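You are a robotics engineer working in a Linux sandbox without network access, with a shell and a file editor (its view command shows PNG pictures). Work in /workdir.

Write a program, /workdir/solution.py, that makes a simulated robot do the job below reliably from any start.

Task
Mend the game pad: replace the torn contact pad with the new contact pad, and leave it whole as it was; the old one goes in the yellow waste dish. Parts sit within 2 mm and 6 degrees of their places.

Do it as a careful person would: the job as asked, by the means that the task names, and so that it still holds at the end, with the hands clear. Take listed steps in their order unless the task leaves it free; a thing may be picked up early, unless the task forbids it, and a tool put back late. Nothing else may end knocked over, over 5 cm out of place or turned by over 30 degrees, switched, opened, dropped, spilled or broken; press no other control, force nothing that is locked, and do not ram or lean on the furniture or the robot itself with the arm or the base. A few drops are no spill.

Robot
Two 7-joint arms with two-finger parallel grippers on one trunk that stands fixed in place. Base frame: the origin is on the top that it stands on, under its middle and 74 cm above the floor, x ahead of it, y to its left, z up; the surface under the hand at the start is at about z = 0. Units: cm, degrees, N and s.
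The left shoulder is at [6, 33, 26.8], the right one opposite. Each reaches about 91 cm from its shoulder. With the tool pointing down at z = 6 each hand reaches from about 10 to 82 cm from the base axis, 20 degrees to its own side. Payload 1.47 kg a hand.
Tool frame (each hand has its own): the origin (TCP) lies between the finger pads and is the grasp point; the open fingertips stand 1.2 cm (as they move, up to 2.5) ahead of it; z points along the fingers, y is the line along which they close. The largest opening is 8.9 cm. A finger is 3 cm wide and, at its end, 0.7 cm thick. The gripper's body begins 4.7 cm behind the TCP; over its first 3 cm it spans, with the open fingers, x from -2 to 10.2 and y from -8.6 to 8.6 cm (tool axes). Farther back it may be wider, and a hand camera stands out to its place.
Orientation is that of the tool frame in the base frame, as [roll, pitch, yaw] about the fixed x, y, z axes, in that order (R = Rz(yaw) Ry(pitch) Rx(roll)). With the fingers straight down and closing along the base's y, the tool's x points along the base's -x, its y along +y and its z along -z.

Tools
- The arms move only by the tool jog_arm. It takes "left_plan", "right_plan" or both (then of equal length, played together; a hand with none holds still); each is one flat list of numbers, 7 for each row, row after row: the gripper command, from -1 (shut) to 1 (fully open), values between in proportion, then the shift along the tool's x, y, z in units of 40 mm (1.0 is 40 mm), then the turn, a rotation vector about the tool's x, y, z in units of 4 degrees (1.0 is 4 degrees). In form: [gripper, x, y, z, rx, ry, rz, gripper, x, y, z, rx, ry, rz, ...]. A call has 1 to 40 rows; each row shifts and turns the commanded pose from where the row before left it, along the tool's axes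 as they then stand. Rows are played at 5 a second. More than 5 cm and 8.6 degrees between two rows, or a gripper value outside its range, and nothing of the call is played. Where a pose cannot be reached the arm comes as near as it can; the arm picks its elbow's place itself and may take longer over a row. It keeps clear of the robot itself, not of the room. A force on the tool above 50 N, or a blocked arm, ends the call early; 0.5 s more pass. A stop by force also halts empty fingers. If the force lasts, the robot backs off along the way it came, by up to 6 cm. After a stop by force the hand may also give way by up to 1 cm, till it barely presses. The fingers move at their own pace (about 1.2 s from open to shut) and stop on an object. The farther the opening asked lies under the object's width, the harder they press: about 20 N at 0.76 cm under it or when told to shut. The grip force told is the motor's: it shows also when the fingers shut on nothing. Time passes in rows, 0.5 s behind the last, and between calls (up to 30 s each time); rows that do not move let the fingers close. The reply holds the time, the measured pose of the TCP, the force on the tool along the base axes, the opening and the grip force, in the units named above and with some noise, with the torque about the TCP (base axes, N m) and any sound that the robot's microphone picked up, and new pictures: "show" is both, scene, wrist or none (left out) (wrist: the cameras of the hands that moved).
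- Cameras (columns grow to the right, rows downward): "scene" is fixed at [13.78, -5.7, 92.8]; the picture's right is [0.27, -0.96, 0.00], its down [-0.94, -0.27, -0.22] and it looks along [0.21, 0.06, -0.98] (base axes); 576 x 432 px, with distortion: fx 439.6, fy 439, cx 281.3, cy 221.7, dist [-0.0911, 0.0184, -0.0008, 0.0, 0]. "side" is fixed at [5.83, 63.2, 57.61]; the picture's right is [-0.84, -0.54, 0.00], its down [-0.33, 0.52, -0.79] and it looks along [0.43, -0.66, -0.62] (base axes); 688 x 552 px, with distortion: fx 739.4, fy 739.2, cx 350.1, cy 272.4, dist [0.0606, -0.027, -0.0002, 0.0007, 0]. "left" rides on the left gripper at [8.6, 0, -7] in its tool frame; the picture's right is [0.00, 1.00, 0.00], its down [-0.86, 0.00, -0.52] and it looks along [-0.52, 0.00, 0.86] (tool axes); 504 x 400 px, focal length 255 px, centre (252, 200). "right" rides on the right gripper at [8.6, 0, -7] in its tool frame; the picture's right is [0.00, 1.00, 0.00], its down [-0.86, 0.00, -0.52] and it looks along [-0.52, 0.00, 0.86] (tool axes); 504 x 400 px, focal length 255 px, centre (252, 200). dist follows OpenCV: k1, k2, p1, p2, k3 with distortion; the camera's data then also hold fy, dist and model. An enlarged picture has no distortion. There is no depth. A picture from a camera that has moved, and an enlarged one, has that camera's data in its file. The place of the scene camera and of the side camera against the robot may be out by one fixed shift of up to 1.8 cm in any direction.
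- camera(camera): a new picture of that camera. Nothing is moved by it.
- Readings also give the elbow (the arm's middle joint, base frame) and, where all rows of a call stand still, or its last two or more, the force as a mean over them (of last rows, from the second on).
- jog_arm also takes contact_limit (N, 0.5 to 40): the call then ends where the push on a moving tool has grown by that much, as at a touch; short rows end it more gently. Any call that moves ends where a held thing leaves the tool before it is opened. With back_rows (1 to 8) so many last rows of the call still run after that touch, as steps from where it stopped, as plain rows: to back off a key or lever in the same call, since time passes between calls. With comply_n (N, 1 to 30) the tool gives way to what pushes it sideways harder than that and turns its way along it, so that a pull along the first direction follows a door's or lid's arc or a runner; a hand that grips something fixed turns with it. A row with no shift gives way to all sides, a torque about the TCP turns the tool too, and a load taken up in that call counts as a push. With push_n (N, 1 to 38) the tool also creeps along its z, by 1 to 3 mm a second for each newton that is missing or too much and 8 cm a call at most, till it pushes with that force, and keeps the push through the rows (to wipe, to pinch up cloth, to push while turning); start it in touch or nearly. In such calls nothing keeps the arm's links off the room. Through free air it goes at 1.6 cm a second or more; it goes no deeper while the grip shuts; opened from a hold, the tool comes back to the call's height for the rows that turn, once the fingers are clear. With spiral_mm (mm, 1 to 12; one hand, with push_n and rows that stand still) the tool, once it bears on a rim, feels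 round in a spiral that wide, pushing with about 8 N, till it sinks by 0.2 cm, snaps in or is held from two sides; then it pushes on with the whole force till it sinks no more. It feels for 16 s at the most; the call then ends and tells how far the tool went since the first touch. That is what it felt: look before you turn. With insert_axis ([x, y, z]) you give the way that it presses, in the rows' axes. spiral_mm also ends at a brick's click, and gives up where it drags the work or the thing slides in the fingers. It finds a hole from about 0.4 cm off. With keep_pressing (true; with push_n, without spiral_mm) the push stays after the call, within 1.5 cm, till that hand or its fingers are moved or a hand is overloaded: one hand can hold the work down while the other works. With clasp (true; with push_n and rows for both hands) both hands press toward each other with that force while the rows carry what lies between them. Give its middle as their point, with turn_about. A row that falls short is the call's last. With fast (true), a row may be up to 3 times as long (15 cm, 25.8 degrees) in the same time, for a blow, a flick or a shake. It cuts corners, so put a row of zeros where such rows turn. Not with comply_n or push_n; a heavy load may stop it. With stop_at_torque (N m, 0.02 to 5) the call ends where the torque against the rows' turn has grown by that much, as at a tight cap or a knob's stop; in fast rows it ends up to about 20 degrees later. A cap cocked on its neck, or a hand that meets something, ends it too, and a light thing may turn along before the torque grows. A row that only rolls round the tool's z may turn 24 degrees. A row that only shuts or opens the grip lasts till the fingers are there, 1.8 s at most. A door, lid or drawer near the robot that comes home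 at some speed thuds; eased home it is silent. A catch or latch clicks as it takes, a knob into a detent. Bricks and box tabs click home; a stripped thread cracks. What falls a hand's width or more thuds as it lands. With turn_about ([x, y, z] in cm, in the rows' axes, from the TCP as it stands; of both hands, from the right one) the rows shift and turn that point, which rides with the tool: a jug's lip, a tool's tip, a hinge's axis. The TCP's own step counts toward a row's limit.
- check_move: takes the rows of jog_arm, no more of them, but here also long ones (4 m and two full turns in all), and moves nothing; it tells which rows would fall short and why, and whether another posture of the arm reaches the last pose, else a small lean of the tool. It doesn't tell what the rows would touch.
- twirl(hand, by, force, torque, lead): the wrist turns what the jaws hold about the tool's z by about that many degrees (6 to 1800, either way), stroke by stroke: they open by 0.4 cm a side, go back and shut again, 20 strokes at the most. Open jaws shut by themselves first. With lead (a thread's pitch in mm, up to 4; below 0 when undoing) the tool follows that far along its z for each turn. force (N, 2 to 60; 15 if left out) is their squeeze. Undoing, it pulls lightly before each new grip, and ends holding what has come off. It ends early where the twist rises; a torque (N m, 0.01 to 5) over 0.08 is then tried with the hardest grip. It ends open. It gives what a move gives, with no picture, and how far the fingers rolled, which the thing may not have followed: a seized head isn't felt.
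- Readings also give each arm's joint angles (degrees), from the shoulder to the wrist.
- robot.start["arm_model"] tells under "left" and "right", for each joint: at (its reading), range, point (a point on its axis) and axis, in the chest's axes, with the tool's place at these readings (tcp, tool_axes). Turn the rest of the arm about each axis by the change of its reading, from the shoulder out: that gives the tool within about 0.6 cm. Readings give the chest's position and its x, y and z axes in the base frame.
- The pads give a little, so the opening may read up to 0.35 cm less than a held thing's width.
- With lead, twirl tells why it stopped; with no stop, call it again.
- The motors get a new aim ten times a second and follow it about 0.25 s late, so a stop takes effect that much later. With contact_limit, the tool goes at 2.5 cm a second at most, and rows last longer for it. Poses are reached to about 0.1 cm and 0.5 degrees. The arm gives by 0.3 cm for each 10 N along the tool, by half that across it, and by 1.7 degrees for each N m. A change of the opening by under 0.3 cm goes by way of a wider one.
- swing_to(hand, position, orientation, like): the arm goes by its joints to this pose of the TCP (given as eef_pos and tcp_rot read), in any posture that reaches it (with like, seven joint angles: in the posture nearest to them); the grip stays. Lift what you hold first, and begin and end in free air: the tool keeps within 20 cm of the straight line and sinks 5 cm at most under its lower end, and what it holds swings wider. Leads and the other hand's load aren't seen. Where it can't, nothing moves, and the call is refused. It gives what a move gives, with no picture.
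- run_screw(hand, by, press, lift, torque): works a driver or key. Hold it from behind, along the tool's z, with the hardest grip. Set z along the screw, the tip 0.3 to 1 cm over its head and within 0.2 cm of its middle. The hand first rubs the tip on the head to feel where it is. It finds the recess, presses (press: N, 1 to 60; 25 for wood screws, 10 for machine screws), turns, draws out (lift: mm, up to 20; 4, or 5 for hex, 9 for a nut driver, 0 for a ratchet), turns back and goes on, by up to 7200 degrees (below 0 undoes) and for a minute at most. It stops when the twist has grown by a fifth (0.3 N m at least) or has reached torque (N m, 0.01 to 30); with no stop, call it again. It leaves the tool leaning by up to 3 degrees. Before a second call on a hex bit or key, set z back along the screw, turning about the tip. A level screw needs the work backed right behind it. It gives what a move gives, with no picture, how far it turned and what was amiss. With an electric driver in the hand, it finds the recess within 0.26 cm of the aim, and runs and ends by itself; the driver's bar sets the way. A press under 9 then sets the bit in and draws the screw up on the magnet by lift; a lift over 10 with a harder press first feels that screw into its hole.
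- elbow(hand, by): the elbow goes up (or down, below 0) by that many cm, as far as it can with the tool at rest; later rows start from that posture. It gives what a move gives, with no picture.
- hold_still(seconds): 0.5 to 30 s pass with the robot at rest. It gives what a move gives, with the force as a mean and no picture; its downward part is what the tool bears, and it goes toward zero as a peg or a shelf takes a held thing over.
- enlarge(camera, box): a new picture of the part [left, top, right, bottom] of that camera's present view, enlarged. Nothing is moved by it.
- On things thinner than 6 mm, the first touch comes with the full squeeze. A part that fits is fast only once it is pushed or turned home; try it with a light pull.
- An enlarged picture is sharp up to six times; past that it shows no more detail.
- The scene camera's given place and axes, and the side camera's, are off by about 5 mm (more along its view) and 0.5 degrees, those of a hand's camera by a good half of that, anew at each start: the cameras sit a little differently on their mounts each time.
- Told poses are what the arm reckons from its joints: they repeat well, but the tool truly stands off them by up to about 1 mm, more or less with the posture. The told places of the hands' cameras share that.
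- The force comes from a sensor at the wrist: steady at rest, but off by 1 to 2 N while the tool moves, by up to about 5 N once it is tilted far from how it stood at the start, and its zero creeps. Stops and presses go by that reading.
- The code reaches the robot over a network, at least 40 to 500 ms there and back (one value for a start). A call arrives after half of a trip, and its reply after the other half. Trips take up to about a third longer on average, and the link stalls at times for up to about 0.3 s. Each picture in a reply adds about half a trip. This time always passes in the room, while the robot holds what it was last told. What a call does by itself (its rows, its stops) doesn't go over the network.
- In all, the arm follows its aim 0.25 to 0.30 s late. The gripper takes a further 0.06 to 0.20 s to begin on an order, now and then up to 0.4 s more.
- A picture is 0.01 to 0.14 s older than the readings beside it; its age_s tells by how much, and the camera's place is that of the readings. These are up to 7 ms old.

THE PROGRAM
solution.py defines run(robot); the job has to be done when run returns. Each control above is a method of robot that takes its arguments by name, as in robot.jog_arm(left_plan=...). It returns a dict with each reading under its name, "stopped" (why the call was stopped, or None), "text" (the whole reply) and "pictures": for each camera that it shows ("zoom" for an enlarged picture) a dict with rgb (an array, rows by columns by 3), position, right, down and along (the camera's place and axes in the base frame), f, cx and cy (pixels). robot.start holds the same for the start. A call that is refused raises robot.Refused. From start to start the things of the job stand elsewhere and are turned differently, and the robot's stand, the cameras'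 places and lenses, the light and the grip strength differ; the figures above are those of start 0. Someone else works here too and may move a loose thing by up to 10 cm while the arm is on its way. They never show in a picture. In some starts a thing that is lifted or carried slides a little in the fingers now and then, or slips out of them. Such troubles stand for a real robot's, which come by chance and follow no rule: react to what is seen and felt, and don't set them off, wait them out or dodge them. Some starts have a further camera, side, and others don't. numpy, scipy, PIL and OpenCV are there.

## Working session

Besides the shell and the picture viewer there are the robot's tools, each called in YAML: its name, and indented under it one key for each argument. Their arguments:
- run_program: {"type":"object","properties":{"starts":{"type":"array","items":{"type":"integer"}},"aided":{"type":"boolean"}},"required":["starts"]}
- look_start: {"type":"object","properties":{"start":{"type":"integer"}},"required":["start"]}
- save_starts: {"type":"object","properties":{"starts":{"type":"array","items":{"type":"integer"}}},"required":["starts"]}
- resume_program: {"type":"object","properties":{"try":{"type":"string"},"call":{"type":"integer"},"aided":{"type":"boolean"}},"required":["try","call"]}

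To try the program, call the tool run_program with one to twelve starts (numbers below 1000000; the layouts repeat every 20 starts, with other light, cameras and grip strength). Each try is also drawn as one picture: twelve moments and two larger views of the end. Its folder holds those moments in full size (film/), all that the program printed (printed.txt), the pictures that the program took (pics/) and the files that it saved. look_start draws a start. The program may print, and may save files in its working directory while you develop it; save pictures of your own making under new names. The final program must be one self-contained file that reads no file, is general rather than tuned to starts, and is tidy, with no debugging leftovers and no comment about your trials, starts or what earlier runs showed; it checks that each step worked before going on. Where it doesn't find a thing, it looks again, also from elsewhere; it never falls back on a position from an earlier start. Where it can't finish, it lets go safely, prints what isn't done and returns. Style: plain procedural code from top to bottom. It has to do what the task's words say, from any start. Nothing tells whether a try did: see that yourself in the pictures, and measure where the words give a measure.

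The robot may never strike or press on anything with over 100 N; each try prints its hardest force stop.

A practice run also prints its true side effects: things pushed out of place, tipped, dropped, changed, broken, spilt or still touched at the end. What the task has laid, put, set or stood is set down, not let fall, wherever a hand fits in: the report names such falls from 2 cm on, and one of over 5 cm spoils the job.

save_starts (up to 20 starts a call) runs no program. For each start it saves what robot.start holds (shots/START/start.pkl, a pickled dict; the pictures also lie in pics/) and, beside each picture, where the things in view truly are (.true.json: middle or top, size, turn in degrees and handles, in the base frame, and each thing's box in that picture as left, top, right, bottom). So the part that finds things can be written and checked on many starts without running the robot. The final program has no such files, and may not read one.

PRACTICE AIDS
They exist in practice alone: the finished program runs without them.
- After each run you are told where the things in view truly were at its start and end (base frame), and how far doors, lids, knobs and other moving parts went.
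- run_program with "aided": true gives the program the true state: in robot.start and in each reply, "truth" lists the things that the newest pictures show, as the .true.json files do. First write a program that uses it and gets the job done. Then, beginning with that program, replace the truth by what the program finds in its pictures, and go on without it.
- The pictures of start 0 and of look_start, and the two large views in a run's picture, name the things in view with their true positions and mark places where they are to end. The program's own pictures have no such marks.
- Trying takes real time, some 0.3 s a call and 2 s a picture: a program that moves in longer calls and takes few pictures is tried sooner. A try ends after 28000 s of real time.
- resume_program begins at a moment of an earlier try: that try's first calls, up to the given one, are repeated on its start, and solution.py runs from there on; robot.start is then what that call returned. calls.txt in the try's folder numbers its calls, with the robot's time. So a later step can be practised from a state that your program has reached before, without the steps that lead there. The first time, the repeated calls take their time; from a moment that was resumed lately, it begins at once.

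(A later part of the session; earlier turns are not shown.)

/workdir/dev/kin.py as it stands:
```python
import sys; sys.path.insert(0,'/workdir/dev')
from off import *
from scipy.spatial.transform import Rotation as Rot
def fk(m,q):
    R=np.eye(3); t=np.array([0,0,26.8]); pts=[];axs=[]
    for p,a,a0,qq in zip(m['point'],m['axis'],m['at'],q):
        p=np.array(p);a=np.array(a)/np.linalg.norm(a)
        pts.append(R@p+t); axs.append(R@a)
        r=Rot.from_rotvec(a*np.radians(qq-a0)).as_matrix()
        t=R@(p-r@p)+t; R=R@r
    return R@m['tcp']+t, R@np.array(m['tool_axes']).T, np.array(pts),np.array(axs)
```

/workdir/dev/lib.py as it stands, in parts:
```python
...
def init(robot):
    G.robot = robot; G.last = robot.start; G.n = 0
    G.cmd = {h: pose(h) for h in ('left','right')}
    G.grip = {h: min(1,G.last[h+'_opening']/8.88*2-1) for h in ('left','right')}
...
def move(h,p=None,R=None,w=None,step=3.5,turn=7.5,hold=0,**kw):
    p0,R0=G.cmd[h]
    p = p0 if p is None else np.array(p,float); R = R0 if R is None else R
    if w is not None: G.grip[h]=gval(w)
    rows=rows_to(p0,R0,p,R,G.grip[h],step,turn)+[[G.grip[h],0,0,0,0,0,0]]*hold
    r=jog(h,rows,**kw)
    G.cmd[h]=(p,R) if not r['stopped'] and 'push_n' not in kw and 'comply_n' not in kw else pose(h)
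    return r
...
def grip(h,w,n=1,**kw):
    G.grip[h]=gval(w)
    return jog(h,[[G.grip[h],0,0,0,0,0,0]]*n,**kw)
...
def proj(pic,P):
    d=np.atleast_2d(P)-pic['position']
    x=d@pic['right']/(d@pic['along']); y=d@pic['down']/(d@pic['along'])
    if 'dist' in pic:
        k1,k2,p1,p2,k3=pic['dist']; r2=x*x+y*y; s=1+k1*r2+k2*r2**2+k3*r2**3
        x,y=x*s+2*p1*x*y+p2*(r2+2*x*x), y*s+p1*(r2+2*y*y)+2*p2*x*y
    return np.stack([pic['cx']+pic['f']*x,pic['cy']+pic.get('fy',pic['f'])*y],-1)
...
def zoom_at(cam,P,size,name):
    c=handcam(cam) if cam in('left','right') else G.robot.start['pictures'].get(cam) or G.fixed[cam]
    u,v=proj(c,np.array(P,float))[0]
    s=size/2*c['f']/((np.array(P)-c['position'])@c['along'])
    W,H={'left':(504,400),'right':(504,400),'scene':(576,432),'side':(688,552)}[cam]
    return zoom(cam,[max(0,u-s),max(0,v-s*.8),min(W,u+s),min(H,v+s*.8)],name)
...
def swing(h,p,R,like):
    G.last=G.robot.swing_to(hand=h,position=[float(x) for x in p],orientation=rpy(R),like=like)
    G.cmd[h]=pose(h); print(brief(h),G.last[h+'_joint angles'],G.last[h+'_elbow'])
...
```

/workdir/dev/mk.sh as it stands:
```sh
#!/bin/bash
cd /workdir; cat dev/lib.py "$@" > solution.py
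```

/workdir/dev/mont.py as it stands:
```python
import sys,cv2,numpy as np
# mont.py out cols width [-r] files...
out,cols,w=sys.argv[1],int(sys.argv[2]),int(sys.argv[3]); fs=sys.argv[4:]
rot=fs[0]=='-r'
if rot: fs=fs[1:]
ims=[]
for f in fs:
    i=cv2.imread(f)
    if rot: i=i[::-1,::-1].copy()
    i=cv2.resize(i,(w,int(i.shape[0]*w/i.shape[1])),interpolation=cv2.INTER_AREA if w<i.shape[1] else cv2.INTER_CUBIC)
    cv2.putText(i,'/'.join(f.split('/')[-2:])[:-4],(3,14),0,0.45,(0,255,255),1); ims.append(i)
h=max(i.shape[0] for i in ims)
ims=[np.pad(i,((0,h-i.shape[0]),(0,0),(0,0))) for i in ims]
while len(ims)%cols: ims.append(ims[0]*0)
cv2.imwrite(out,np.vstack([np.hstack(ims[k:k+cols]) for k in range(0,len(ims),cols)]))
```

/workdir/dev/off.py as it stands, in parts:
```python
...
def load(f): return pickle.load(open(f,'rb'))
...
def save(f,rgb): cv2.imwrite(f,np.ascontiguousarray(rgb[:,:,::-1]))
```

resume_program:
  try: "runs/006_start0"
  call: 220
  aided: true

```text
start 0: the program ran to its end; ended at 590 s after 185 calls; force stops 0; side effects: none; picture: runs/007_start0/film.png
truly, at the start (base frame, cm): new contact pad middle [50.4, -9.7, 0.3], turned -86.0 degrees; game pad front shell middle [35.2, 6.0, 2.9], turned -90.0 degrees; shoulder key middle [39.1, 9.8, 3.1], turned -90.0 degrees; shoulder key middle [39.1, 2.2, 3.1], turned -90.0 degrees; game pad rear shell middle [35.2, 6.0, 3.7], turned -90.0 degrees; yellow waste dish top [30.5, -11.3, 0.4], turned 22.0 degrees; waste dish middle [30.5, -11.3, 1.2], turned 22.0 degrees; game pad leaflet middle [63.6, 6.0, 13.3], turned -90.0 degrees; parts mat middle [37.2, 29.5, 0.6], turned -90.0 degrees
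truly, at the end (base frame, cm): new contact pad middle [37.0, 10.6, 3.2], turned -90.0 degrees; arrow key rubber middle [37.0, 1.6, 2.5], turned -90.0 degrees; game pad board middle [37.0, 6.0, 3.5], turned -90.0 degrees; game pad front shell middle [35.2, 6.0, 2.9], turned -90.0 degrees; inner frame middle [37.0, 6.0, 3.8], turned -91.0 degrees; rumble motor middle [33.8, 11.3, 3.3], turned -91.0 degrees; rumble motor middle [33.8, 0.7, 3.0], turned -90.0 degrees; shoulder key middle [43.0, 9.6, 0.9], turned -121.0 degrees; shoulder key middle [44.0, 7.8, 0.9], turned -85.0 degrees; pouch cell middle [37.0, 6.0, 4.3], turned -91.0 degrees; game pad rear shell middle [35.2, 6.0, 3.9], turned -90.0 degrees; torn contact pad middle [37.0, 10.5, 2.5], turned -90.0 degrees; yellow waste dish top [30.5, -11.3, 0.4], turned 22.0 degrees; waste dish middle [30.5, -11.3, 1.2], turned 22.0 degrees; parts mat middle [37.2, 29.5, 0.6], turned -90.0 degrees; game pad leaflet middle [63.6, 6.0, 13.3], turned -90.0 degrees
2, -90.2] F=[-1.0, 0.1, 5.2] o=5.01 g=16.5  
t=583.8 p=[37.03, 5.95, 5.67] r=[-180.0, 0.2, -90.2] F=[0.1, 0.0, 0.4] o=6.15 g=0.1  
t=585.6 p=[37.0, 6.02, 10.51] r=[-179.9, 0.2, -90.2] F=[0.4, -0.3, 0.5] o=6.15 g=0.0  
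    game pad rear shell [35.2, 6.0, 3.9] -90.0 2 [2.6, 5.2]
t=589.8 p=[28.5, 6.04, 13.05] r=[180.0, 24.7, 179.8] F=[0.0, -0.3, 0.5] o=8.76 g=0.0  
    {'name': 'new contact pad', 'centre': [37.0, 10.6, 3.2], 'size': [2.8, 2.8, 0.6], 'yaw': -90.0, 'tilt': 1, 'foot_top_z': [2.8, 3.5]}
    {'name': 'arrow key rubber', 'centre': [37.0, 1.6, 2.5], 'size': [2.8, 2.8, 0.6], 'yaw': -90.0, 'tilt': 0, 'foot_top_z': [2.2, 2.8]}
    {'name': 'game pad board', 'centre': [37.0, 6.0, 3.5], 'size': [11.0, 3.6, 0.4], 'yaw': -90.0, 'tilt': 4, 'foot_top_z': [2.9, 4.1]}
    {'name': 'game pad front shell', 'centre': [35.2, 6.0, 2.9], 'size': [15.0, 8.7, 2.4], 'yaw': -90.0, 'tilt': 0, 'foot_top_z': [1.8, 4.1]}
    {'name': 'inner frame', 'centre': [37.0, 6.0, 3.8], 'size': [10.8, 3.6, 0.7], 'yaw': -91.0, 'tilt': 4, 'foot_top_z': [3.1, 4.5]}
    {'name': 'rumble motor', 'centre': [33.8, 11.3, 3.3], 'size': [1.6, 3.7, 1.5], 'yaw': -91.0, 'tilt': 10, 'foot_top_z': [2.3, 4.4]}
    {'name': 'rumble motor', 'centre': [33.8, 0.7, 3.0], 'size': [1.6, 3.7, 1.5], 'yaw': -90.0, 'tilt': 0, 'foot_top_z': [2.2, 3.7]}
    {'name': 'shoulder key', 'centre': [43.0, 9.6, 0.9], 'size': [2.4, 2.3, 1.8], 'yaw': -121.0, 'tilt': 180, 'foot_top_z': [0.0, 1.8]}
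    {'name': 'shoulder key', 'centre': [44.0, 7.8, 0.9], 'size': [2.4, 2.3, 1.8], 'yaw': -85.0, 'tilt': 0, 'foot_top_z': [0.0, 1.8]}
    {'name': 'pouch cell', 'centre': [37.0, 6.0, 4.3], 'size': [2.6, 3.2, 0.8], 'yaw': -91.0, 'tilt': 4, 'foot_top_z': [3.8, 4.8]}
    {'name': 'game pad rear shell', 'centre': [35.2, 6.0, 3.9], 'size': [15.0, 8.7, 2.1], 'yaw': -90.0, 'tilt': 2, 'foot_top_z': [2.6, 5.2]}
    {'name': 'torn contact pad', 'centre': [37.0, 10.5, 2.5], 'size': [2.8, 2.8, 0.6], 'yaw': -90.0, 'tilt': 0, 'foot_top_z': [2.2, 2.8]}
    {'name': 'yellow waste dish', 'top': [30.5, -11.3, 0.4], 'size': [10.0, 8.0], 'yaw': 22.0}
    {'name': 'waste dish', 'centre': [30.5, -11.3, 1.2], 'size': [11.0, 9.0, 2.4], 'yaw': 22.0, 'tilt': 0, 'foot_top_z': [0.0, 2.4]}
    {'name': 'parts mat', 'centre': [37.2, 29.5, 0.6], 'size': [19.0, 30.0, 1.2], 'yaw': -90.0, 'tilt': 0, 'foot_top_z': [0.0, 1.2]}
    {'name': 'game pad leaflet', 'centre': [63.6, 6.0, 13.3], 'size': [42.0, 19.3, 26.5], 'yaw': -90.0, 'tilt': 0, 'foot_top_z': [0.0, 26.5]}
```

```bash
cd /workdir; sed -e 's/stopped in row \([0-9]*\) (left hand): the force on the tool changed by as/STOP\1/' runs/007_start0/printed.txt | grep -v "{'name" | cut -c1-170 | head -150 ; cd runs/007_start0; python3 ../../dev/mont.py ../../pics/m.png 5 400 torn_?.png dish.png empty.png seat.png new_?.png keyL_?.png rear_?.png end.png
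```

```text
t=311.4 p=[36.98, 10.31, 12.05] r=[179.9, 0.0, -180.0] F=[0.1, -0.5, 0.1] o=8.76 g=0.0  
== pick torn
t=312.5 p=[37.04, 10.44, 9.95] r=[179.8, -0.1, -179.9] F=[0.0, -0.3, 0.1] o=8.76 g=0.0  
t=314.1 p=[36.98, 10.36, 9.01] r=[-179.9, 0.0, -179.9] F=[0.1, -0.2, 0.7] o=3.39 g=0.0  
t=317.2 p=[37.01, 10.33, 5.76] r=[-179.8, 0.0, -179.9] F=[-0.3, -0.2, 1.0] o=3.39 g=0.0 STOP5 much 
t=318.4 p=[37.0, 10.34, 5.75] r=[-179.9, 0.0, -179.9] F=[-0.2, -0.3, -0.2] o=2.31 g=0.0  
t=319.7 p=[36.98, 10.34, 6.1] r=[-179.9, 0.0, -179.9] F=[0.0, -0.3, 0.2] o=2.31 g=0.1  
t=321.3 p=[37.02, 10.42, 9.05] r=[-179.7, 0.2, -180.0] F=[-0.2, -0.6, 0.0] o=2.31 g=0.1  
t=324.3 p=[30.43, -11.32, 8.97] r=[180.0, 0.1, -158.1] F=[0.1, -0.2, 0.5] o=2.31 g=0.0  
t=325.6 p=[30.51, -11.24, 4.21] r=[179.9, 0.1, -158.1] F=[-0.3, -0.1, 0.1] o=2.31 g=0.1  
t=328.6 p=[30.56, -11.26, 2.93] r=[180.0, 0.1, -158.1] F=[-0.1, -0.1, 0.6] o=2.31 g=0.1 STOP10 muc 
t=330.1 p=[30.55, -11.25, 2.92] r=[180.0, 0.1, -158.1] F=[0.1, -0.4, 0.3] o=3.6 g=0.1  
t=331.9 p=[30.53, -11.28, 8.96] r=[-179.9, 0.1, -158.1] F=[0.0, -0.3, 0.2] o=3.6 g=0.0  
    torn contact pad [37.0, 10.4, 2.5] -90.0 0 [2.2, 2.8]
t=334.5 p=[40.6, 6.0, 11.04] r=[-179.5, -31.0, 179.7] F=[-0.1, -0.3, 0.1] o=8.85 g=0.1  
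t=337.4 p=[40.85, 6.0, 11.05] r=[179.7, -0.3, -179.8] F=[-0.2, -0.2, 0.4] o=8.85 g=0.1  
== pick new
t=338.4 p=[40.73, 6.06, 9.99] r=[179.9, 0.3, 179.7] F=[-0.2, -0.2, 0.1] o=8.85 g=0.0  
t=340.5 p=[50.55, -9.74, 8.91] r=[179.8, -0.5, -175.9] F=[0.2, -0.4, -0.2] o=4.23 g=0.1  
t=344.5 p=[50.39, -9.67, 2.8] r=[-179.7, 0.2, -176.0] F=[0.2, -0.3, 0.3] o=4.23 g=0.0  
t=346.6 p=[50.42, -9.66, 2.79] r=[-179.7, 0.2, -176.0] F=[0.0, -0.2, 0.5] o=2.79 g=9.4  
t=347.8 p=[50.39, -9.64, 3.21] r=[-179.7, 0.2, -176.0] F=[0.0, -0.3, 0.1] o=2.79 g=9.2  
t=349.9 p=[50.39, -9.7, 8.98] r=[179.9, 0.2, -176.0] F=[0.4, -0.2, 0.4] o=2.79 g=8.8  
== put new
t=352.7 p=[36.91, 10.32, 8.9] r=[-179.9, 0.0, -179.7] F=[-0.3, -0.3, -0.1] o=2.79 g=9.9  
t=354.4 p=[37.0, 10.4, 6.32] r=[-179.9, 0.0, 179.8] F=[0.0, -0.4, 0.1] o=2.79 g=9.7  
    new contact pad [37.0, 10.4, 3.9] -91.0 0 [3.5, 4.2]
t=357.2 p=[37.0, 10.44, 5.67] r=[-180.0, -0.1, 179.8] F=[-0.4, 0.3, 0.2] o=2.79 g=9.7 STOP7 much 
    new contact pad [37.0, 10.4, 3.2] -91.0 0 [2.9, 3.5]
t=359.2 p=[37.05, 10.44, 5.65] r=[-179.9, 0.0, 179.8] F=[0.2, 0.7, 2.3] o=2.79 g=9.9  
t=360.7 p=[37.03, 10.44, 5.65] r=[-179.9, 0.1, 179.9] F=[2.0, 1.2, 2.8] o=2.79 g=9.7  
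t=362.0 p=[37.0, 10.43, 5.58] r=[-179.8, 0.1, 180.0] F=[1.5, 1.8, 2.9] o=3.45 g=0.0  
t=363.6 p=[36.99, 10.43, 10.54] r=[-180.0, 0.1, 179.8] F=[0.1, -0.2, 0.2] o=3.45 g=0.2  
    new contact pad [37.0, 10.5, 3.2] -90.0 0 [2.8, 3.5]
== pick board
t=365.3 p=[37.0, 10.4, 9.93] r=[-180.0, 0.0, 179.9] F=[0.2, -0.5, 0.4] o=3.45 g=0.1  
t=368.7 p=[37.91, 29.42, 9.03] r=[179.8, -0.1, -89.7] F=[0.0, -0.2, 0.3] o=4.65 g=0.0  
t=372.3 p=[37.89, 29.43, 3.46] r=[179.7, 0.0, -90.4] F=[0.0, -0.2, 0.3] o=4.65 g=0.0  
t=374.4 p=[37.9, 29.44, 3.48] r=[179.8, 0.0, -90.4] F=[0.1, -0.2, 0.6] o=3.6 g=10.0  
t=375.8 p=[37.92, 29.44, 3.92] r=[179.8, 0.0, -90.4] F=[0.1, -0.3, 0.2] o=3.6 g=9.6  
t=377.8 p=[37.82, 29.32, 8.96] r=[179.9, 0.0, -89.9] F=[0.0, -0.2, 0.0] o=3.6 g=9.7  
== put board
t=380.7 p=[37.03, 5.96, 8.99] r=[179.9, 0.1, -89.9] F=[-0.2, -0.3, 0.3] o=3.6 g=9.2  
t=382.2 p=[37.05, 6.05, 6.74] r=[-179.6, 0.2, -89.9] F=[0.2, -0.2, 0.5] o=3.6 g=9.2  
    game pad board [37.0, 6.0, 4.7] -90.0 1 [4.4, 4.9]
t=385.5 p=[37.05, 6.01, 5.71] r=[-179.7, 0.2, -89.9] F=[0.1, -0.2, 1.2] o=3.6 g=9.5 STOP10 muc 
    game pad board [37.1, 6.0, 3.7] -90.0 1 [3.4, 4.0]
t=387.6 p=[37.05, 6.0, 5.68] r=[-179.7, 0.3, -89.9] F=[-0.6, -0.4, 2.2] o=3.6 g=9.7  
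t=389.1 p=[37.05, 5.99, 5.61] r=[-179.6, 0.4, -89.9] F=[-0.8, -0.3, 4.1] o=3.6 g=10.3  
t=390.5 p=[37.05, 6.01, 5.5] r=[-179.7, 0.4, -89.9] F=[0.0, -0.2, 0.5] o=4.29 g=0.0  
t=392.2 p=[37.08, 6.0, 10.58] r=[-179.6, 0.3, -89.9] F=[0.1, -0.2, 0.4] o=4.29 g=0.1  
    game pad board [37.1, 6.0, 3.4] -90.0 4 [2.8, 4.1]
== pick frame
t=394.0 p=[37.01, 6.08, 9.93] r=[-179.9, 0.0, -90.0] F=[0.0, -0.6, 0.3] o=4.29 g=0.1  
t=395.9 p=[22.0, 1.0, 9.0] r=[-179.7, 0.1, -90.0] F=[0.3, -0.3, 0.5] o=4.56 g=0.0  
t=399.9 p=[22.06, 0.95, 2.58] r=[179.7, 0.0, -90.0] F=[-0.1, -0.1, 0.6] o=4.56 g=0.0  
t=402.0 p=[22.05, 0.95, 2.59] r=[179.7, 0.0, -90.0] F=[0.0, -0.4, 0.7] o=3.6 g=10.0  
t=403.2 p=[22.04, 0.96, 2.94] r=[179.7, 0.0, -90.0] F=[0.0, -0.2, 0.4] o=3.6 g=9.4  
t=405.5 p=[22.0, 1.06, 9.08] r=[179.7, -0.1, -90.0] F=[-0.3, -0.2, 0.4] o=3.6 g=9.8  
== put frame
t=408.1 p=[37.04, 5.94, 9.01] r=[-179.8, 0.1, -90.0] F=[-0.2, 0.0, 0.4] o=3.6 g=9.4  
t=409.6 p=[36.98, 6.04, 6.98] r=[-179.8, 0.1, -90.0] F=[-0.1, -0.2, 0.5] o=3.6 g=9.9  
    inner frame [37.0, 6.1, 4.6] -90.0 0 [4.3, 5.0]
t=412.4 p=[37.0, 6.01, 6.25] r=[-179.9, 0.1, -90.0] F=[-0.2, -0.3, 1.1] o=3.6 g=9.6 STOP7 much 
    inner frame [37.0, 6.1, 3.9] -90.0 0 [3.6, 4.3]
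t=414.4 p=[37.02, 6.0, 6.24] r=[-179.9, 0.2, -90.0] F=[-0.2, -0.2, 3.2] o=3.6 g=10.0  
t=415.9 p=[37.02, 5.96, 6.19] r=[-179.9, 0.3, -90.0] F=[-0.4, -0.1, 4.2] o=3.6 g=10.6  
t=417.8 p=[37.01, 6.08, 6.09] r=[-179.7, -0.2, -90.0] F=[0.0, 0.0, 0.8] o=4.29 g=0.1  
t=419.4 p=[36.95, 6.02, 11.1] r=[-179.7, -0.3, -90.0] F=[0.0, -0.2, 0.4] o=4.29 g=0.1  
    inner frame [37.0, 6.0, 3.8] -90.0 3 [3.1, 4.4]
== pick motL
t=421.0 p=[36.96, 6.0, 9.99] r=[-179.9, 0.3, -90.0] F=[0.2, 0.0, 0.4] o=4.29 g=0.0  
t=424.5 p=[30.0, 21.54, 8.99] r=[179.9, -0.2, 179.8] F=[-0.1, 0.0, 0.3] o=2.76 g=0.0  
t=428.2 p=[30.12, 21.48, 3.44] r=[179.8, -0.3, 179.9] F=[0.3, 0.0, 0.7] o=2.76 g=0.0  
t=429.3 p=[30.02, 21.46, 3.47] r=[-179.7, 0.5, -179.9] F=[0.0, -0.1, 0.4] o=2.76 g=0.0  
t=431.3 p=[30.08, 21.5, 3.53] r=[-179.7, 0.5, -179.9] F=[0.4, -0.1, 0.6] o=1.59 g=9.8  
t=432.7 p=[30.08, 21.5, 3.97] r=[-179.7, 0.5, -179.9] F=[0.2, -0.2, 0.4] o=1.59 g=9.3  
t=434.8 p=[30.03, 21.51, 9.01] r=[180.0, 0.0, -179.9] F=[0.1, 0.0, 0.1] o=1.59 g=9.5  
== put motL
t=437.0 p=[32.87, 11.24, 8.88] r=[180.0, -0.1, -179.9] F=[0.0, 0.1, 0.4] o=1.59 g=9.7  
t=438.5 p=[32.91, 11.36, 6.63] r=[180.0, -0.1, -179.8] F=[0.2, 0.1, 0.2] o=1.59 g=9.8  
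    rumble motor [33.7, 11.4, 4.3] -90.0 1 [3.5, 5.1]
    rumble motor [25.0, 12.0, 0.8] -90.0 0 [0.0, 1.5]
t=441.5 p=[32.92, 11.39, 5.8] r=[180.0, 0.0, -179.9] F=[0.0, -0.2, 0.8] o=1.59 g=9.2 STOP8 much 
    rumble motor [33.8, 11.4, 3.5] -90.0 0 [2.7, 4.2]
    rumble motor [25.0, 12.0, 0.8] -90.0 0 [0.0, 1.5]
t=443.6 p=[32.95, 11.38, 5.75] r=[180.0, 0.0, -179.9] F=[0.1, -0.1, 1.6] o=1.59 g=9.5  
t=445.1 p=[32.96, 11.39, 5.72] r=[180.0, 0.1, -179.9] F=[0.0, -0.2, 2.3] o=1.59 g=9.6  
t=446.6 p=[32.98, 11.38, 5.6] r=[180.0, 0.0, -179.9] F=[0.1, -0.2, 0.2] o=2.37 g=0.1  
t=448.3 p=[32.96, 11.37, 10.61] r=[-179.9, 0.1, -179.8] F=[0.3, -0.2, 0.3] o=2.37 g=0.0  
    rumble motor [33.8, 11.3, 3.4] -89.0 11 [2.3, 4.5]
    rumble motor [25.0, 12.0, 0.8] -90.0 0 [0.0, 1.5]
== pick motR
t=450.0 p=[32.95, 11.39, 10.04] r=[180.0, 0.0, 179.6] F=[0.2, -0.5, 0.7] o=2.37 g=0.0  
t=451.5 p=[24.04, 11.88, 9.01] r=[180.0, 0.1, -179.8] F=[0.2, -0.1, 0.5] o=2.76 g=0.1  
t=455.3 p=[24.01, 12.01, 3.06] r=[179.8, -0.2, -179.8] F=[0.1, 0.2, 0.4] o=2.76 g=0.1  
t=457.4 p=[24.01, 12.0, 3.07] r=[179.8, -0.2, -179.8] F=[0.1, 0.0, 0.6] o=1.59 g=9.4  
t=458.7 p=[24.0, 12.02, 3.48] r=[179.8, -0.2, -179.8] F=[0.1, -0.1, 0.2] o=1.59 g=10.0  
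t=460.8 p=[24.09, 11.95, 8.96] r=[180.0, -0.1, 179.7] F=[-0.3, 0.0, 0.6] o=1.59 g=9.5  
== put motR
t=463.2 p=[32.98, 0.66, 9.04] r=[-179.8, -0.2, -179.8] F=[0.2, -0.1, -0.1] o=1.59 g=9.1  
t=464.6 p=[32.89, 0.73, 6.57] r=[179.7, 0.3, -179.8] F=[0.1, -0.1, 0.1] o=1.59 g=10.0  
    rumble motor [33.8, 11.3, 3.4] -89.0 11 [2.3, 4.5]
    rumble motor [33.9, 0.8, 4.1] -90.0 2 [3.2, 4.9]
t=467.9 p=[32.86, 0.72, 5.44] r=[179.7, 0.4, -179.9] F=[-0.1, -0.1, 0.9] o=1.59 g=10.0 STOP10 muc ['heard: snap']
    rumble motor [33.8, 11.3, 3.4] -90.0 11 [2.3, 4.4]
    rumble motor [33.9, 0.7, 3.0] -90.0 1 [2.2, 3.8]
t=469.9 p=[32.86, 0.71, 5.44] r=[179.7, 0.3, -179.9] F=[-0.8, 0.9, 3.2] o=1.59 g=10.0  
t=471.4 p=[32.86, 0.71, 5.43] r=[179.7, 0.3, -179.8] F=[-1.8, 1.7, 5.4] o=1.59 g=9.6  
t=473.1 p=[32.86, 0.72, 5.43] r=[179.7, 0.3, -179.8] F=[-0.1, -0.1, 0.6] o=2.37 g=0.0  
t=474.9 p=[32.92, 0.75, 10.28] r=[179.7, 0.4, -179.8] F=[0.0, -0.3, 0.1] o=2.37 g=0.0  
    rumble motor [33.8, 11.3, 3.4] -89.0 11 [2.3, 4.5]
    rumble motor [33.8, 0.7, 3.0] -90.0 0 [2.2, 3.7]
== pick keyL
t=476.5 p=[32.9, 0.78, 10.04] r=[179.7, 0.3, -179.8] F=[0.3, -0.2, 0.5] o=2.37 g=0.0  
t=478.6 p=[45.18, 15.37, 8.9] r=[180.0, -0.2, 179.6] F=[0.1, -0.3, 0.6] o=3.57 g=0.1  
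t=482.3 p=[45.01, 15.4, 3.37] r=[-179.7, -0.1, -179.9] F=[0.3, 0.0, 0.3] o=3.57 g=0.0  
t=484.4 p=[45.01, 15.43, 3.51] r=[-179.7, -0.1, -179.9] F=[-0.4, 0.1, 3.1] o=2.4 g=9.3  
t=485.6 p=[45.02, 15.43, 3.8] r=[-179.7, -0.1, -179.9] F=[0.1, -0.1, 0.4] o=2.4 g=10.2  
t=487.7 p=[45.01, 15.4, 9.08] r=[179.9, -0.1, -179.9] F=[0.1, -0.1, 0.3] o=2.4 g=9.9  
== put keyL
t=489.7 p=[40.45, 9.82, 8.93] r=[179.8, 0.4, 179.7] F=[0.3, 0.0, 0.5] o=2.4 g=9.7  
t=491.0 p=[40.53, 9.83, 6.91] r=[179.9, -0.1, -179.7] F=[0.2, -0.2, 0.2] o=2.4 g=9.3  
    shoulder key [39.2, 9.8, 4.3] -90.0 0 [3.4, 5.2]
    shoulder key [43.6, 7.9, 0.9] -90.0 0 [0.0, 1.8]
t=493.7 p=[40.55, 9.82, 6.26] r=[179.9, -0.1, -179.7] F=[-0.2, 0.0, 1.6] o=2.4 g=10.0 STOP7 much 
    shoulder key [39.2, 9.8, 3.7] -90.0 1 [2.7, 4.6]
    shoulder key [43.6, 7.9, 0.9] -90.0 0 [0.0, 1.8]
t=495.7 p=[40.59, 9.8, 6.25] r=[179.9, -0.1, -179.7] F=[0.3, 0.2, 3.8] o=2.4 g=10.2  
t=497.2 p=[40.59, 9.76, 6.18] r=[179.9, -0.2, -179.7] F=[0.0, 0.3, 4.5] o=2.4 g=9.7  
t=498.7 p=[40.5, 9.74, 6.06] r=[179.9, -0.2, -179.7] F=[0.2, -0.4, 0.6] o=3.15 g=0.1  
t=500.4 p=[40.53, 9.81, 11.04] r=[179.9, -0.1, -179.7] F=[0.3, -0.2, 0.2] o=3.15 g=0.1  
    shoulder key [43.1, 9.8, 0.9] -120.0 180 [0.0, 1.8]
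    shoulder key [44.0, 7.6, 0.9] -85.0 0 [0.0, 1.8]
== pick keyR
t=502.0 p=[40.49, 9.82, 9.95] r=[179.9, -0.2, -179.7] F=[0.1, -0.1, 0.4] o=3.15 g=0.0  
t=503.3 p=[45.1, 7.92, 9.04] r=[-179.6, -0.1, 179.7] F=[0.4, -0.1, 0.0] o=3.57 g=0.1  
t=507.0 p=[45.06, 7.91, 4.23] r=[179.7, 0.3, -179.8] F=[0.1, -0.2, 1.6] o=3.57 g=0.0 STOP6 much 
t=508.4 p=[45.05, 7.92, 4.31] r=[179.8, 0.3, -179.8] F=[0.6, -0.6, 2.4] o=1.95 g=0.4  
t=509.8 p=[44.99, 7.93, 4.61] r=[179.7, 0.3, -179.8] F=[0.1, -0.1, 0.4] o=1.95 g=0.0  
t=511.6 p=[45.04, 8.04, 9.03] r=[179.7, 0.3, -179.8] F=[0.1, -0.3, 0.3] o=1.95 g=0.0  
== put keyR
t=513.7 p=[40.44, 2.18, 9.02] r=[-179.7, 0.0, 179.9] F=[0.2, -0.1, 0.3] o=1.95 g=0.1  
t=515.2 p=[40.52, 2.2, 6.95] r=[179.9, -0.1, 179.8] F=[0.1, -0.2, 0.3] o=1.95 g=0.1  
    shoulder key [43.0, 9.6, 0.9] -121.0 180 [0.0, 1.8]
    shoulder key [44.0, 7.8, 0.9] -85.0 0 [0.0, 1.8]
t=518.8 p=[40.54, 2.19, 5.34] r=[179.9, -0.1, 179.9] F=[0.3, -0.1, 0.7] o=1.95 g=0.1  
    shoulder key [43.0, 9.6, 0.9] -121.0 180 [0.0, 1.8]
    shoulder key [44.0, 7.8, 0.9] -85.0 0 [0.0, 1.8]
t=521.0 p=[40.53, 2.18, 5.25] r=[179.9, -0.1, 179.9] F=[0.4, -0.3, 0.7] o=1.95 g=0.1  
```

View /workdir/pics/m.png

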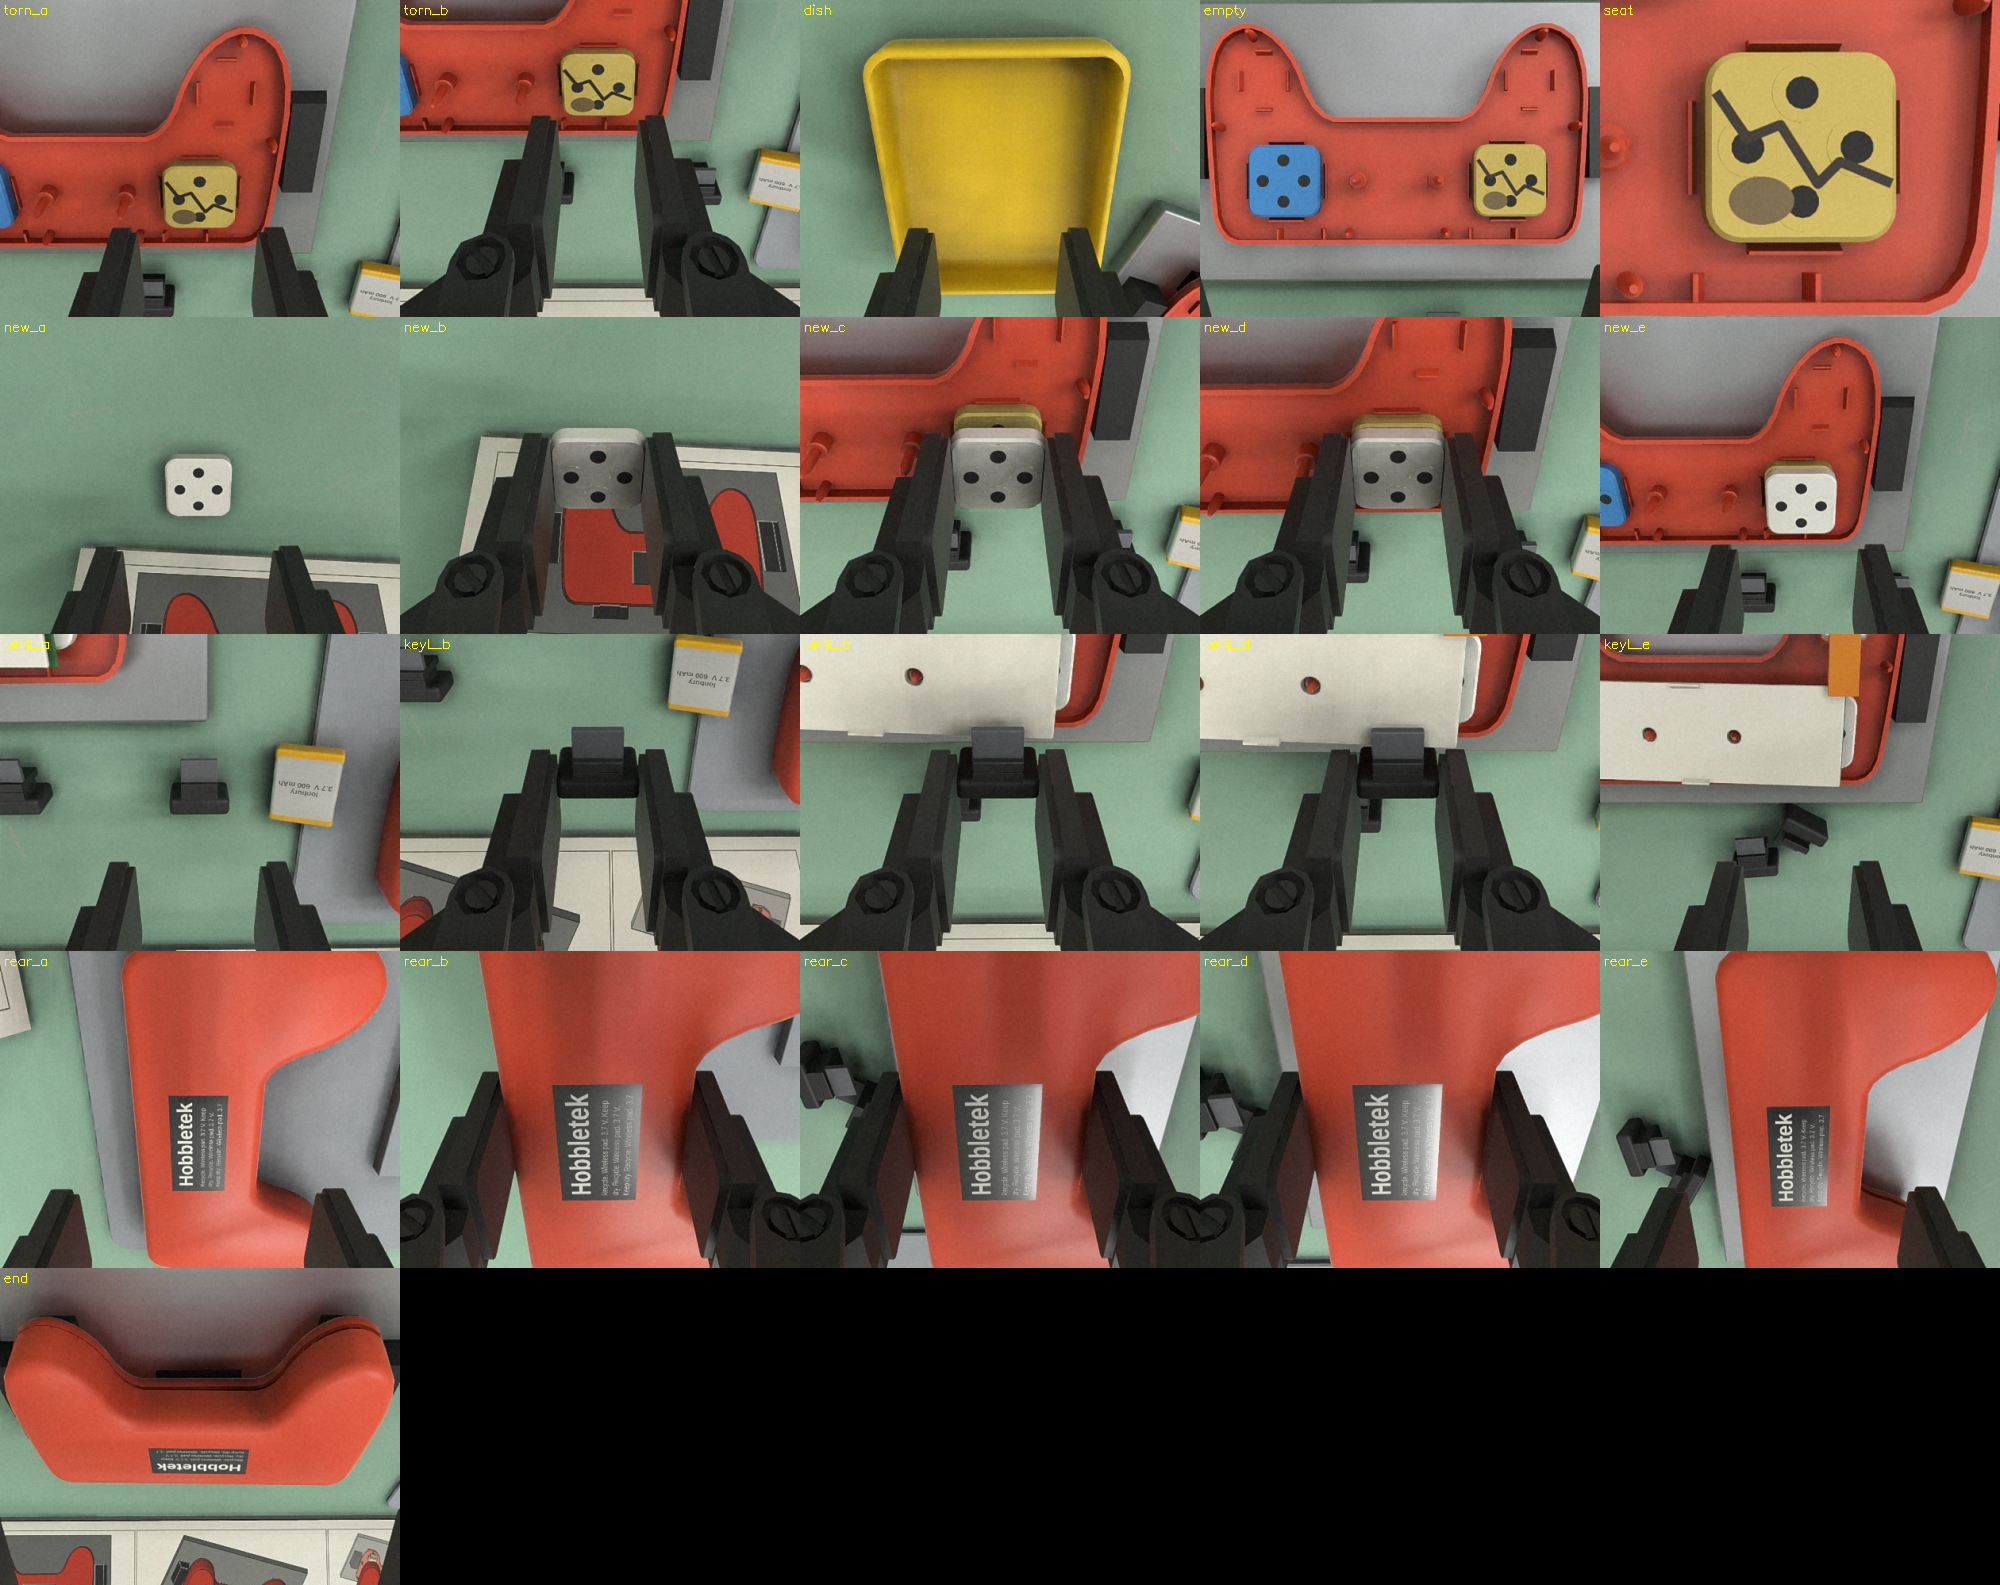

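```bash
cd /workdir; cat > dev/e7.py <<'E'
def run(robot):
    init(robot)
    swing('right',[46.29,-35.11,47.13],Rot.from_euler('xyz',[180,0,160],degrees=True).as_matrix(),[-3,-8,0,85,0,103,-163])
    c=robot.start['pictures']['side']
    P=c['position']+62*c['along']+c['down']*-8
    v=P-c['position']; v/=np.linalg.norm(v)
    y=-c['right']; z=np.cross(v,y)
    if z[2]>0: y=-y; z=-z
    R=np.stack([v,y,z],1)
    print(P,R)
    swing('left',P,R,[30,-20,0,125,0,75,30])
    for w in (3.4,8.8,0):
        grip('left',w,n=2)
        zoom_at('side',P-1.5*z,12,f'f{w}')
    grip('left',3.4,n=2)
    zoom_at('side',P-8*z,40,f'body')
    move('left',R=R@Rot.from_euler('z',-90,degrees=True).as_matrix())
    zoom_at('side',P-1.5*z,12,f'fs')
    zoom_at('side',P-8*z,40,f'bodys')
E
dev/mk.sh dev/e7.py
```

```text
(no output)
```

run_program:
  starts: [0]
  aided: true

```text
start 0: the program ran to its end; ended at 21 s after 13 calls; force stops 0; side effects: none; picture: runs/008_start0/film.png
truly, at the start (base frame, cm): new contact pad middle [50.4, -9.7, 0.3], turned -86.0 degrees; game pad front shell middle [35.2, 6.0, 2.9], turned -90.0 degrees; shoulder key middle [39.1, 9.8, 3.1], turned -90.0 degrees; shoulder key middle [39.1, 2.2, 3.1], turned -90.0 degrees; game pad rear shell middle [35.2, 6.0, 3.7], turned -90.0 degrees; yellow waste dish top [30.5, -11.3, 0.4], turned 22.0 degrees; waste dish middle [30.5, -11.3, 1.2], turned 22.0 degrees; game pad leaflet middle [63.6, 6.0, 13.3], turned -90.0 degrees; parts mat middle [37.2, 29.5, 0.6], turned -90.0 degrees
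truly, at the end (base frame, cm): new contact pad middle [50.4, -9.7, 0.3], turned -86.0 degrees; game pad front shell middle [35.2, 6.0, 2.9], turned -90.0 degrees; shoulder key middle [39.1, 9.8, 3.1], turned -90.0 degrees; shoulder key middle [39.1, 2.2, 3.1], turned -90.0 degrees; game pad rear shell middle [35.2, 6.0, 3.7], turned -90.0 degrees; yellow waste dish top [30.5, -11.3, 0.4], turned 22.0 degrees; parts mat middle [37.2, 29.5, 0.6], turned -90.0 degrees; game pad leaflet middle [63.6, 6.0, 13.3], turned -90.0 degrees; waste dish middle [30.5, -11.3, 1.2], turned 22.0 degrees
t=2.6 p=[46.29, -35.14, 47.09] r=[-179.9, 0.2, 160.0] F=[-0.1, -0.3, -0.2] o=8.88 g=0.0   [-3.5, -8.2, 0.5, 85.3, -0.1, 102.7, -163.0] [7.0, -33.0, 56.6]
[34.8874 17.9654 25.7126] [[ 0.46481752 -0.8414     -0.27578886]
 [-0.72359656 -0.5405      0.42932239]
 [-0.51024767  0.         -0.86006802]]
t=6.1 p=[34.93, 17.94, 25.74] r=[180.0, 30.6, -57.2] F=[-0.1, 0.0, 0.1] o=8.88 g=0.1   [47.1, -5.1, -10.8, 117.3, -11.4, 96.6, -19.0] [8.39, 31.79, 56.4]
t=8.2 p=[34.92, 17.94, 25.73] r=[180.0, 30.6, -57.3] F=[-0.1, 0.0, -0.1] o=3.36 g=0.1  
t=10.8 p=[34.92, 17.93, 25.73] r=[180.0, 30.6, -57.3] F=[0.0, -0.3, 0.0] o=8.79 g=0.0  
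t=13.8 p=[34.91, 17.93, 25.72] r=[180.0, 30.6, -57.3] F=[0.1, 0.1, 0.4] o=0.0 g=16.7  
t=16.2 p=[34.91, 17.93, 25.71] r=[180.0, 30.6, -57.3] F=[0.1, 0.0, 0.3] o=3.39 g=0.0  
t=20.2 p=[34.86, 17.92, 25.7] r=[-149.2, -0.1, 32.7] F=[0.0, 0.1, 0.0] o=3.39 g=0.0
```

```bash
cd /workdir; cat > /tmp/a.py <<'E'
import sys; sys.path.insert(0,'/workdir/dev')
from kin import *
ims=[]
for n,ax,half,res in (('f3.4',1,5,60),('f0',1,5,60),('fs',0,5,60),('f8.8',1,10,30),('body',1,15,20),('bodys',0,15,20)):
    p=load(f'/workdir/runs/008_start0/{n}.pkl'); r=p['reading']
    T=np.array(r['left_eef_pos']); R=Rot.from_euler('xyz',r['left_tcp_rot'],degrees=True).as_matrix()
    a=np.arange(600)/res-half; z=np.arange(600)/res-2*half+4
    A,Z=np.meshgrid(a,z)
    uv=proj(p,T+A[...,None]*R[:,ax]+Z[...,None]*R[:,2]).astype(np.float32)
    im=cv2.remap(p['rgb'],uv[...,0],uv[...,1],cv2.INTER_CUBIC)
    im=(255*(im/255.)**.6).astype(np.uint8)
    st=1 if half==5 else 2
    for i in range(-30,30,st):
        for j in range(-30,30,st): cv2.circle(im,(int((i+half)*res),int((j+2*half-4)*res)),2 if i*j==0 else 1,(255,0,0),-1)
    ims.append(im)
save('/workdir/pics/m.png',np.vstack([np.hstack(ims[:3]),np.hstack(ims[3:])]))
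E
python3 /tmp/a.py
```

```text
(no output)
```

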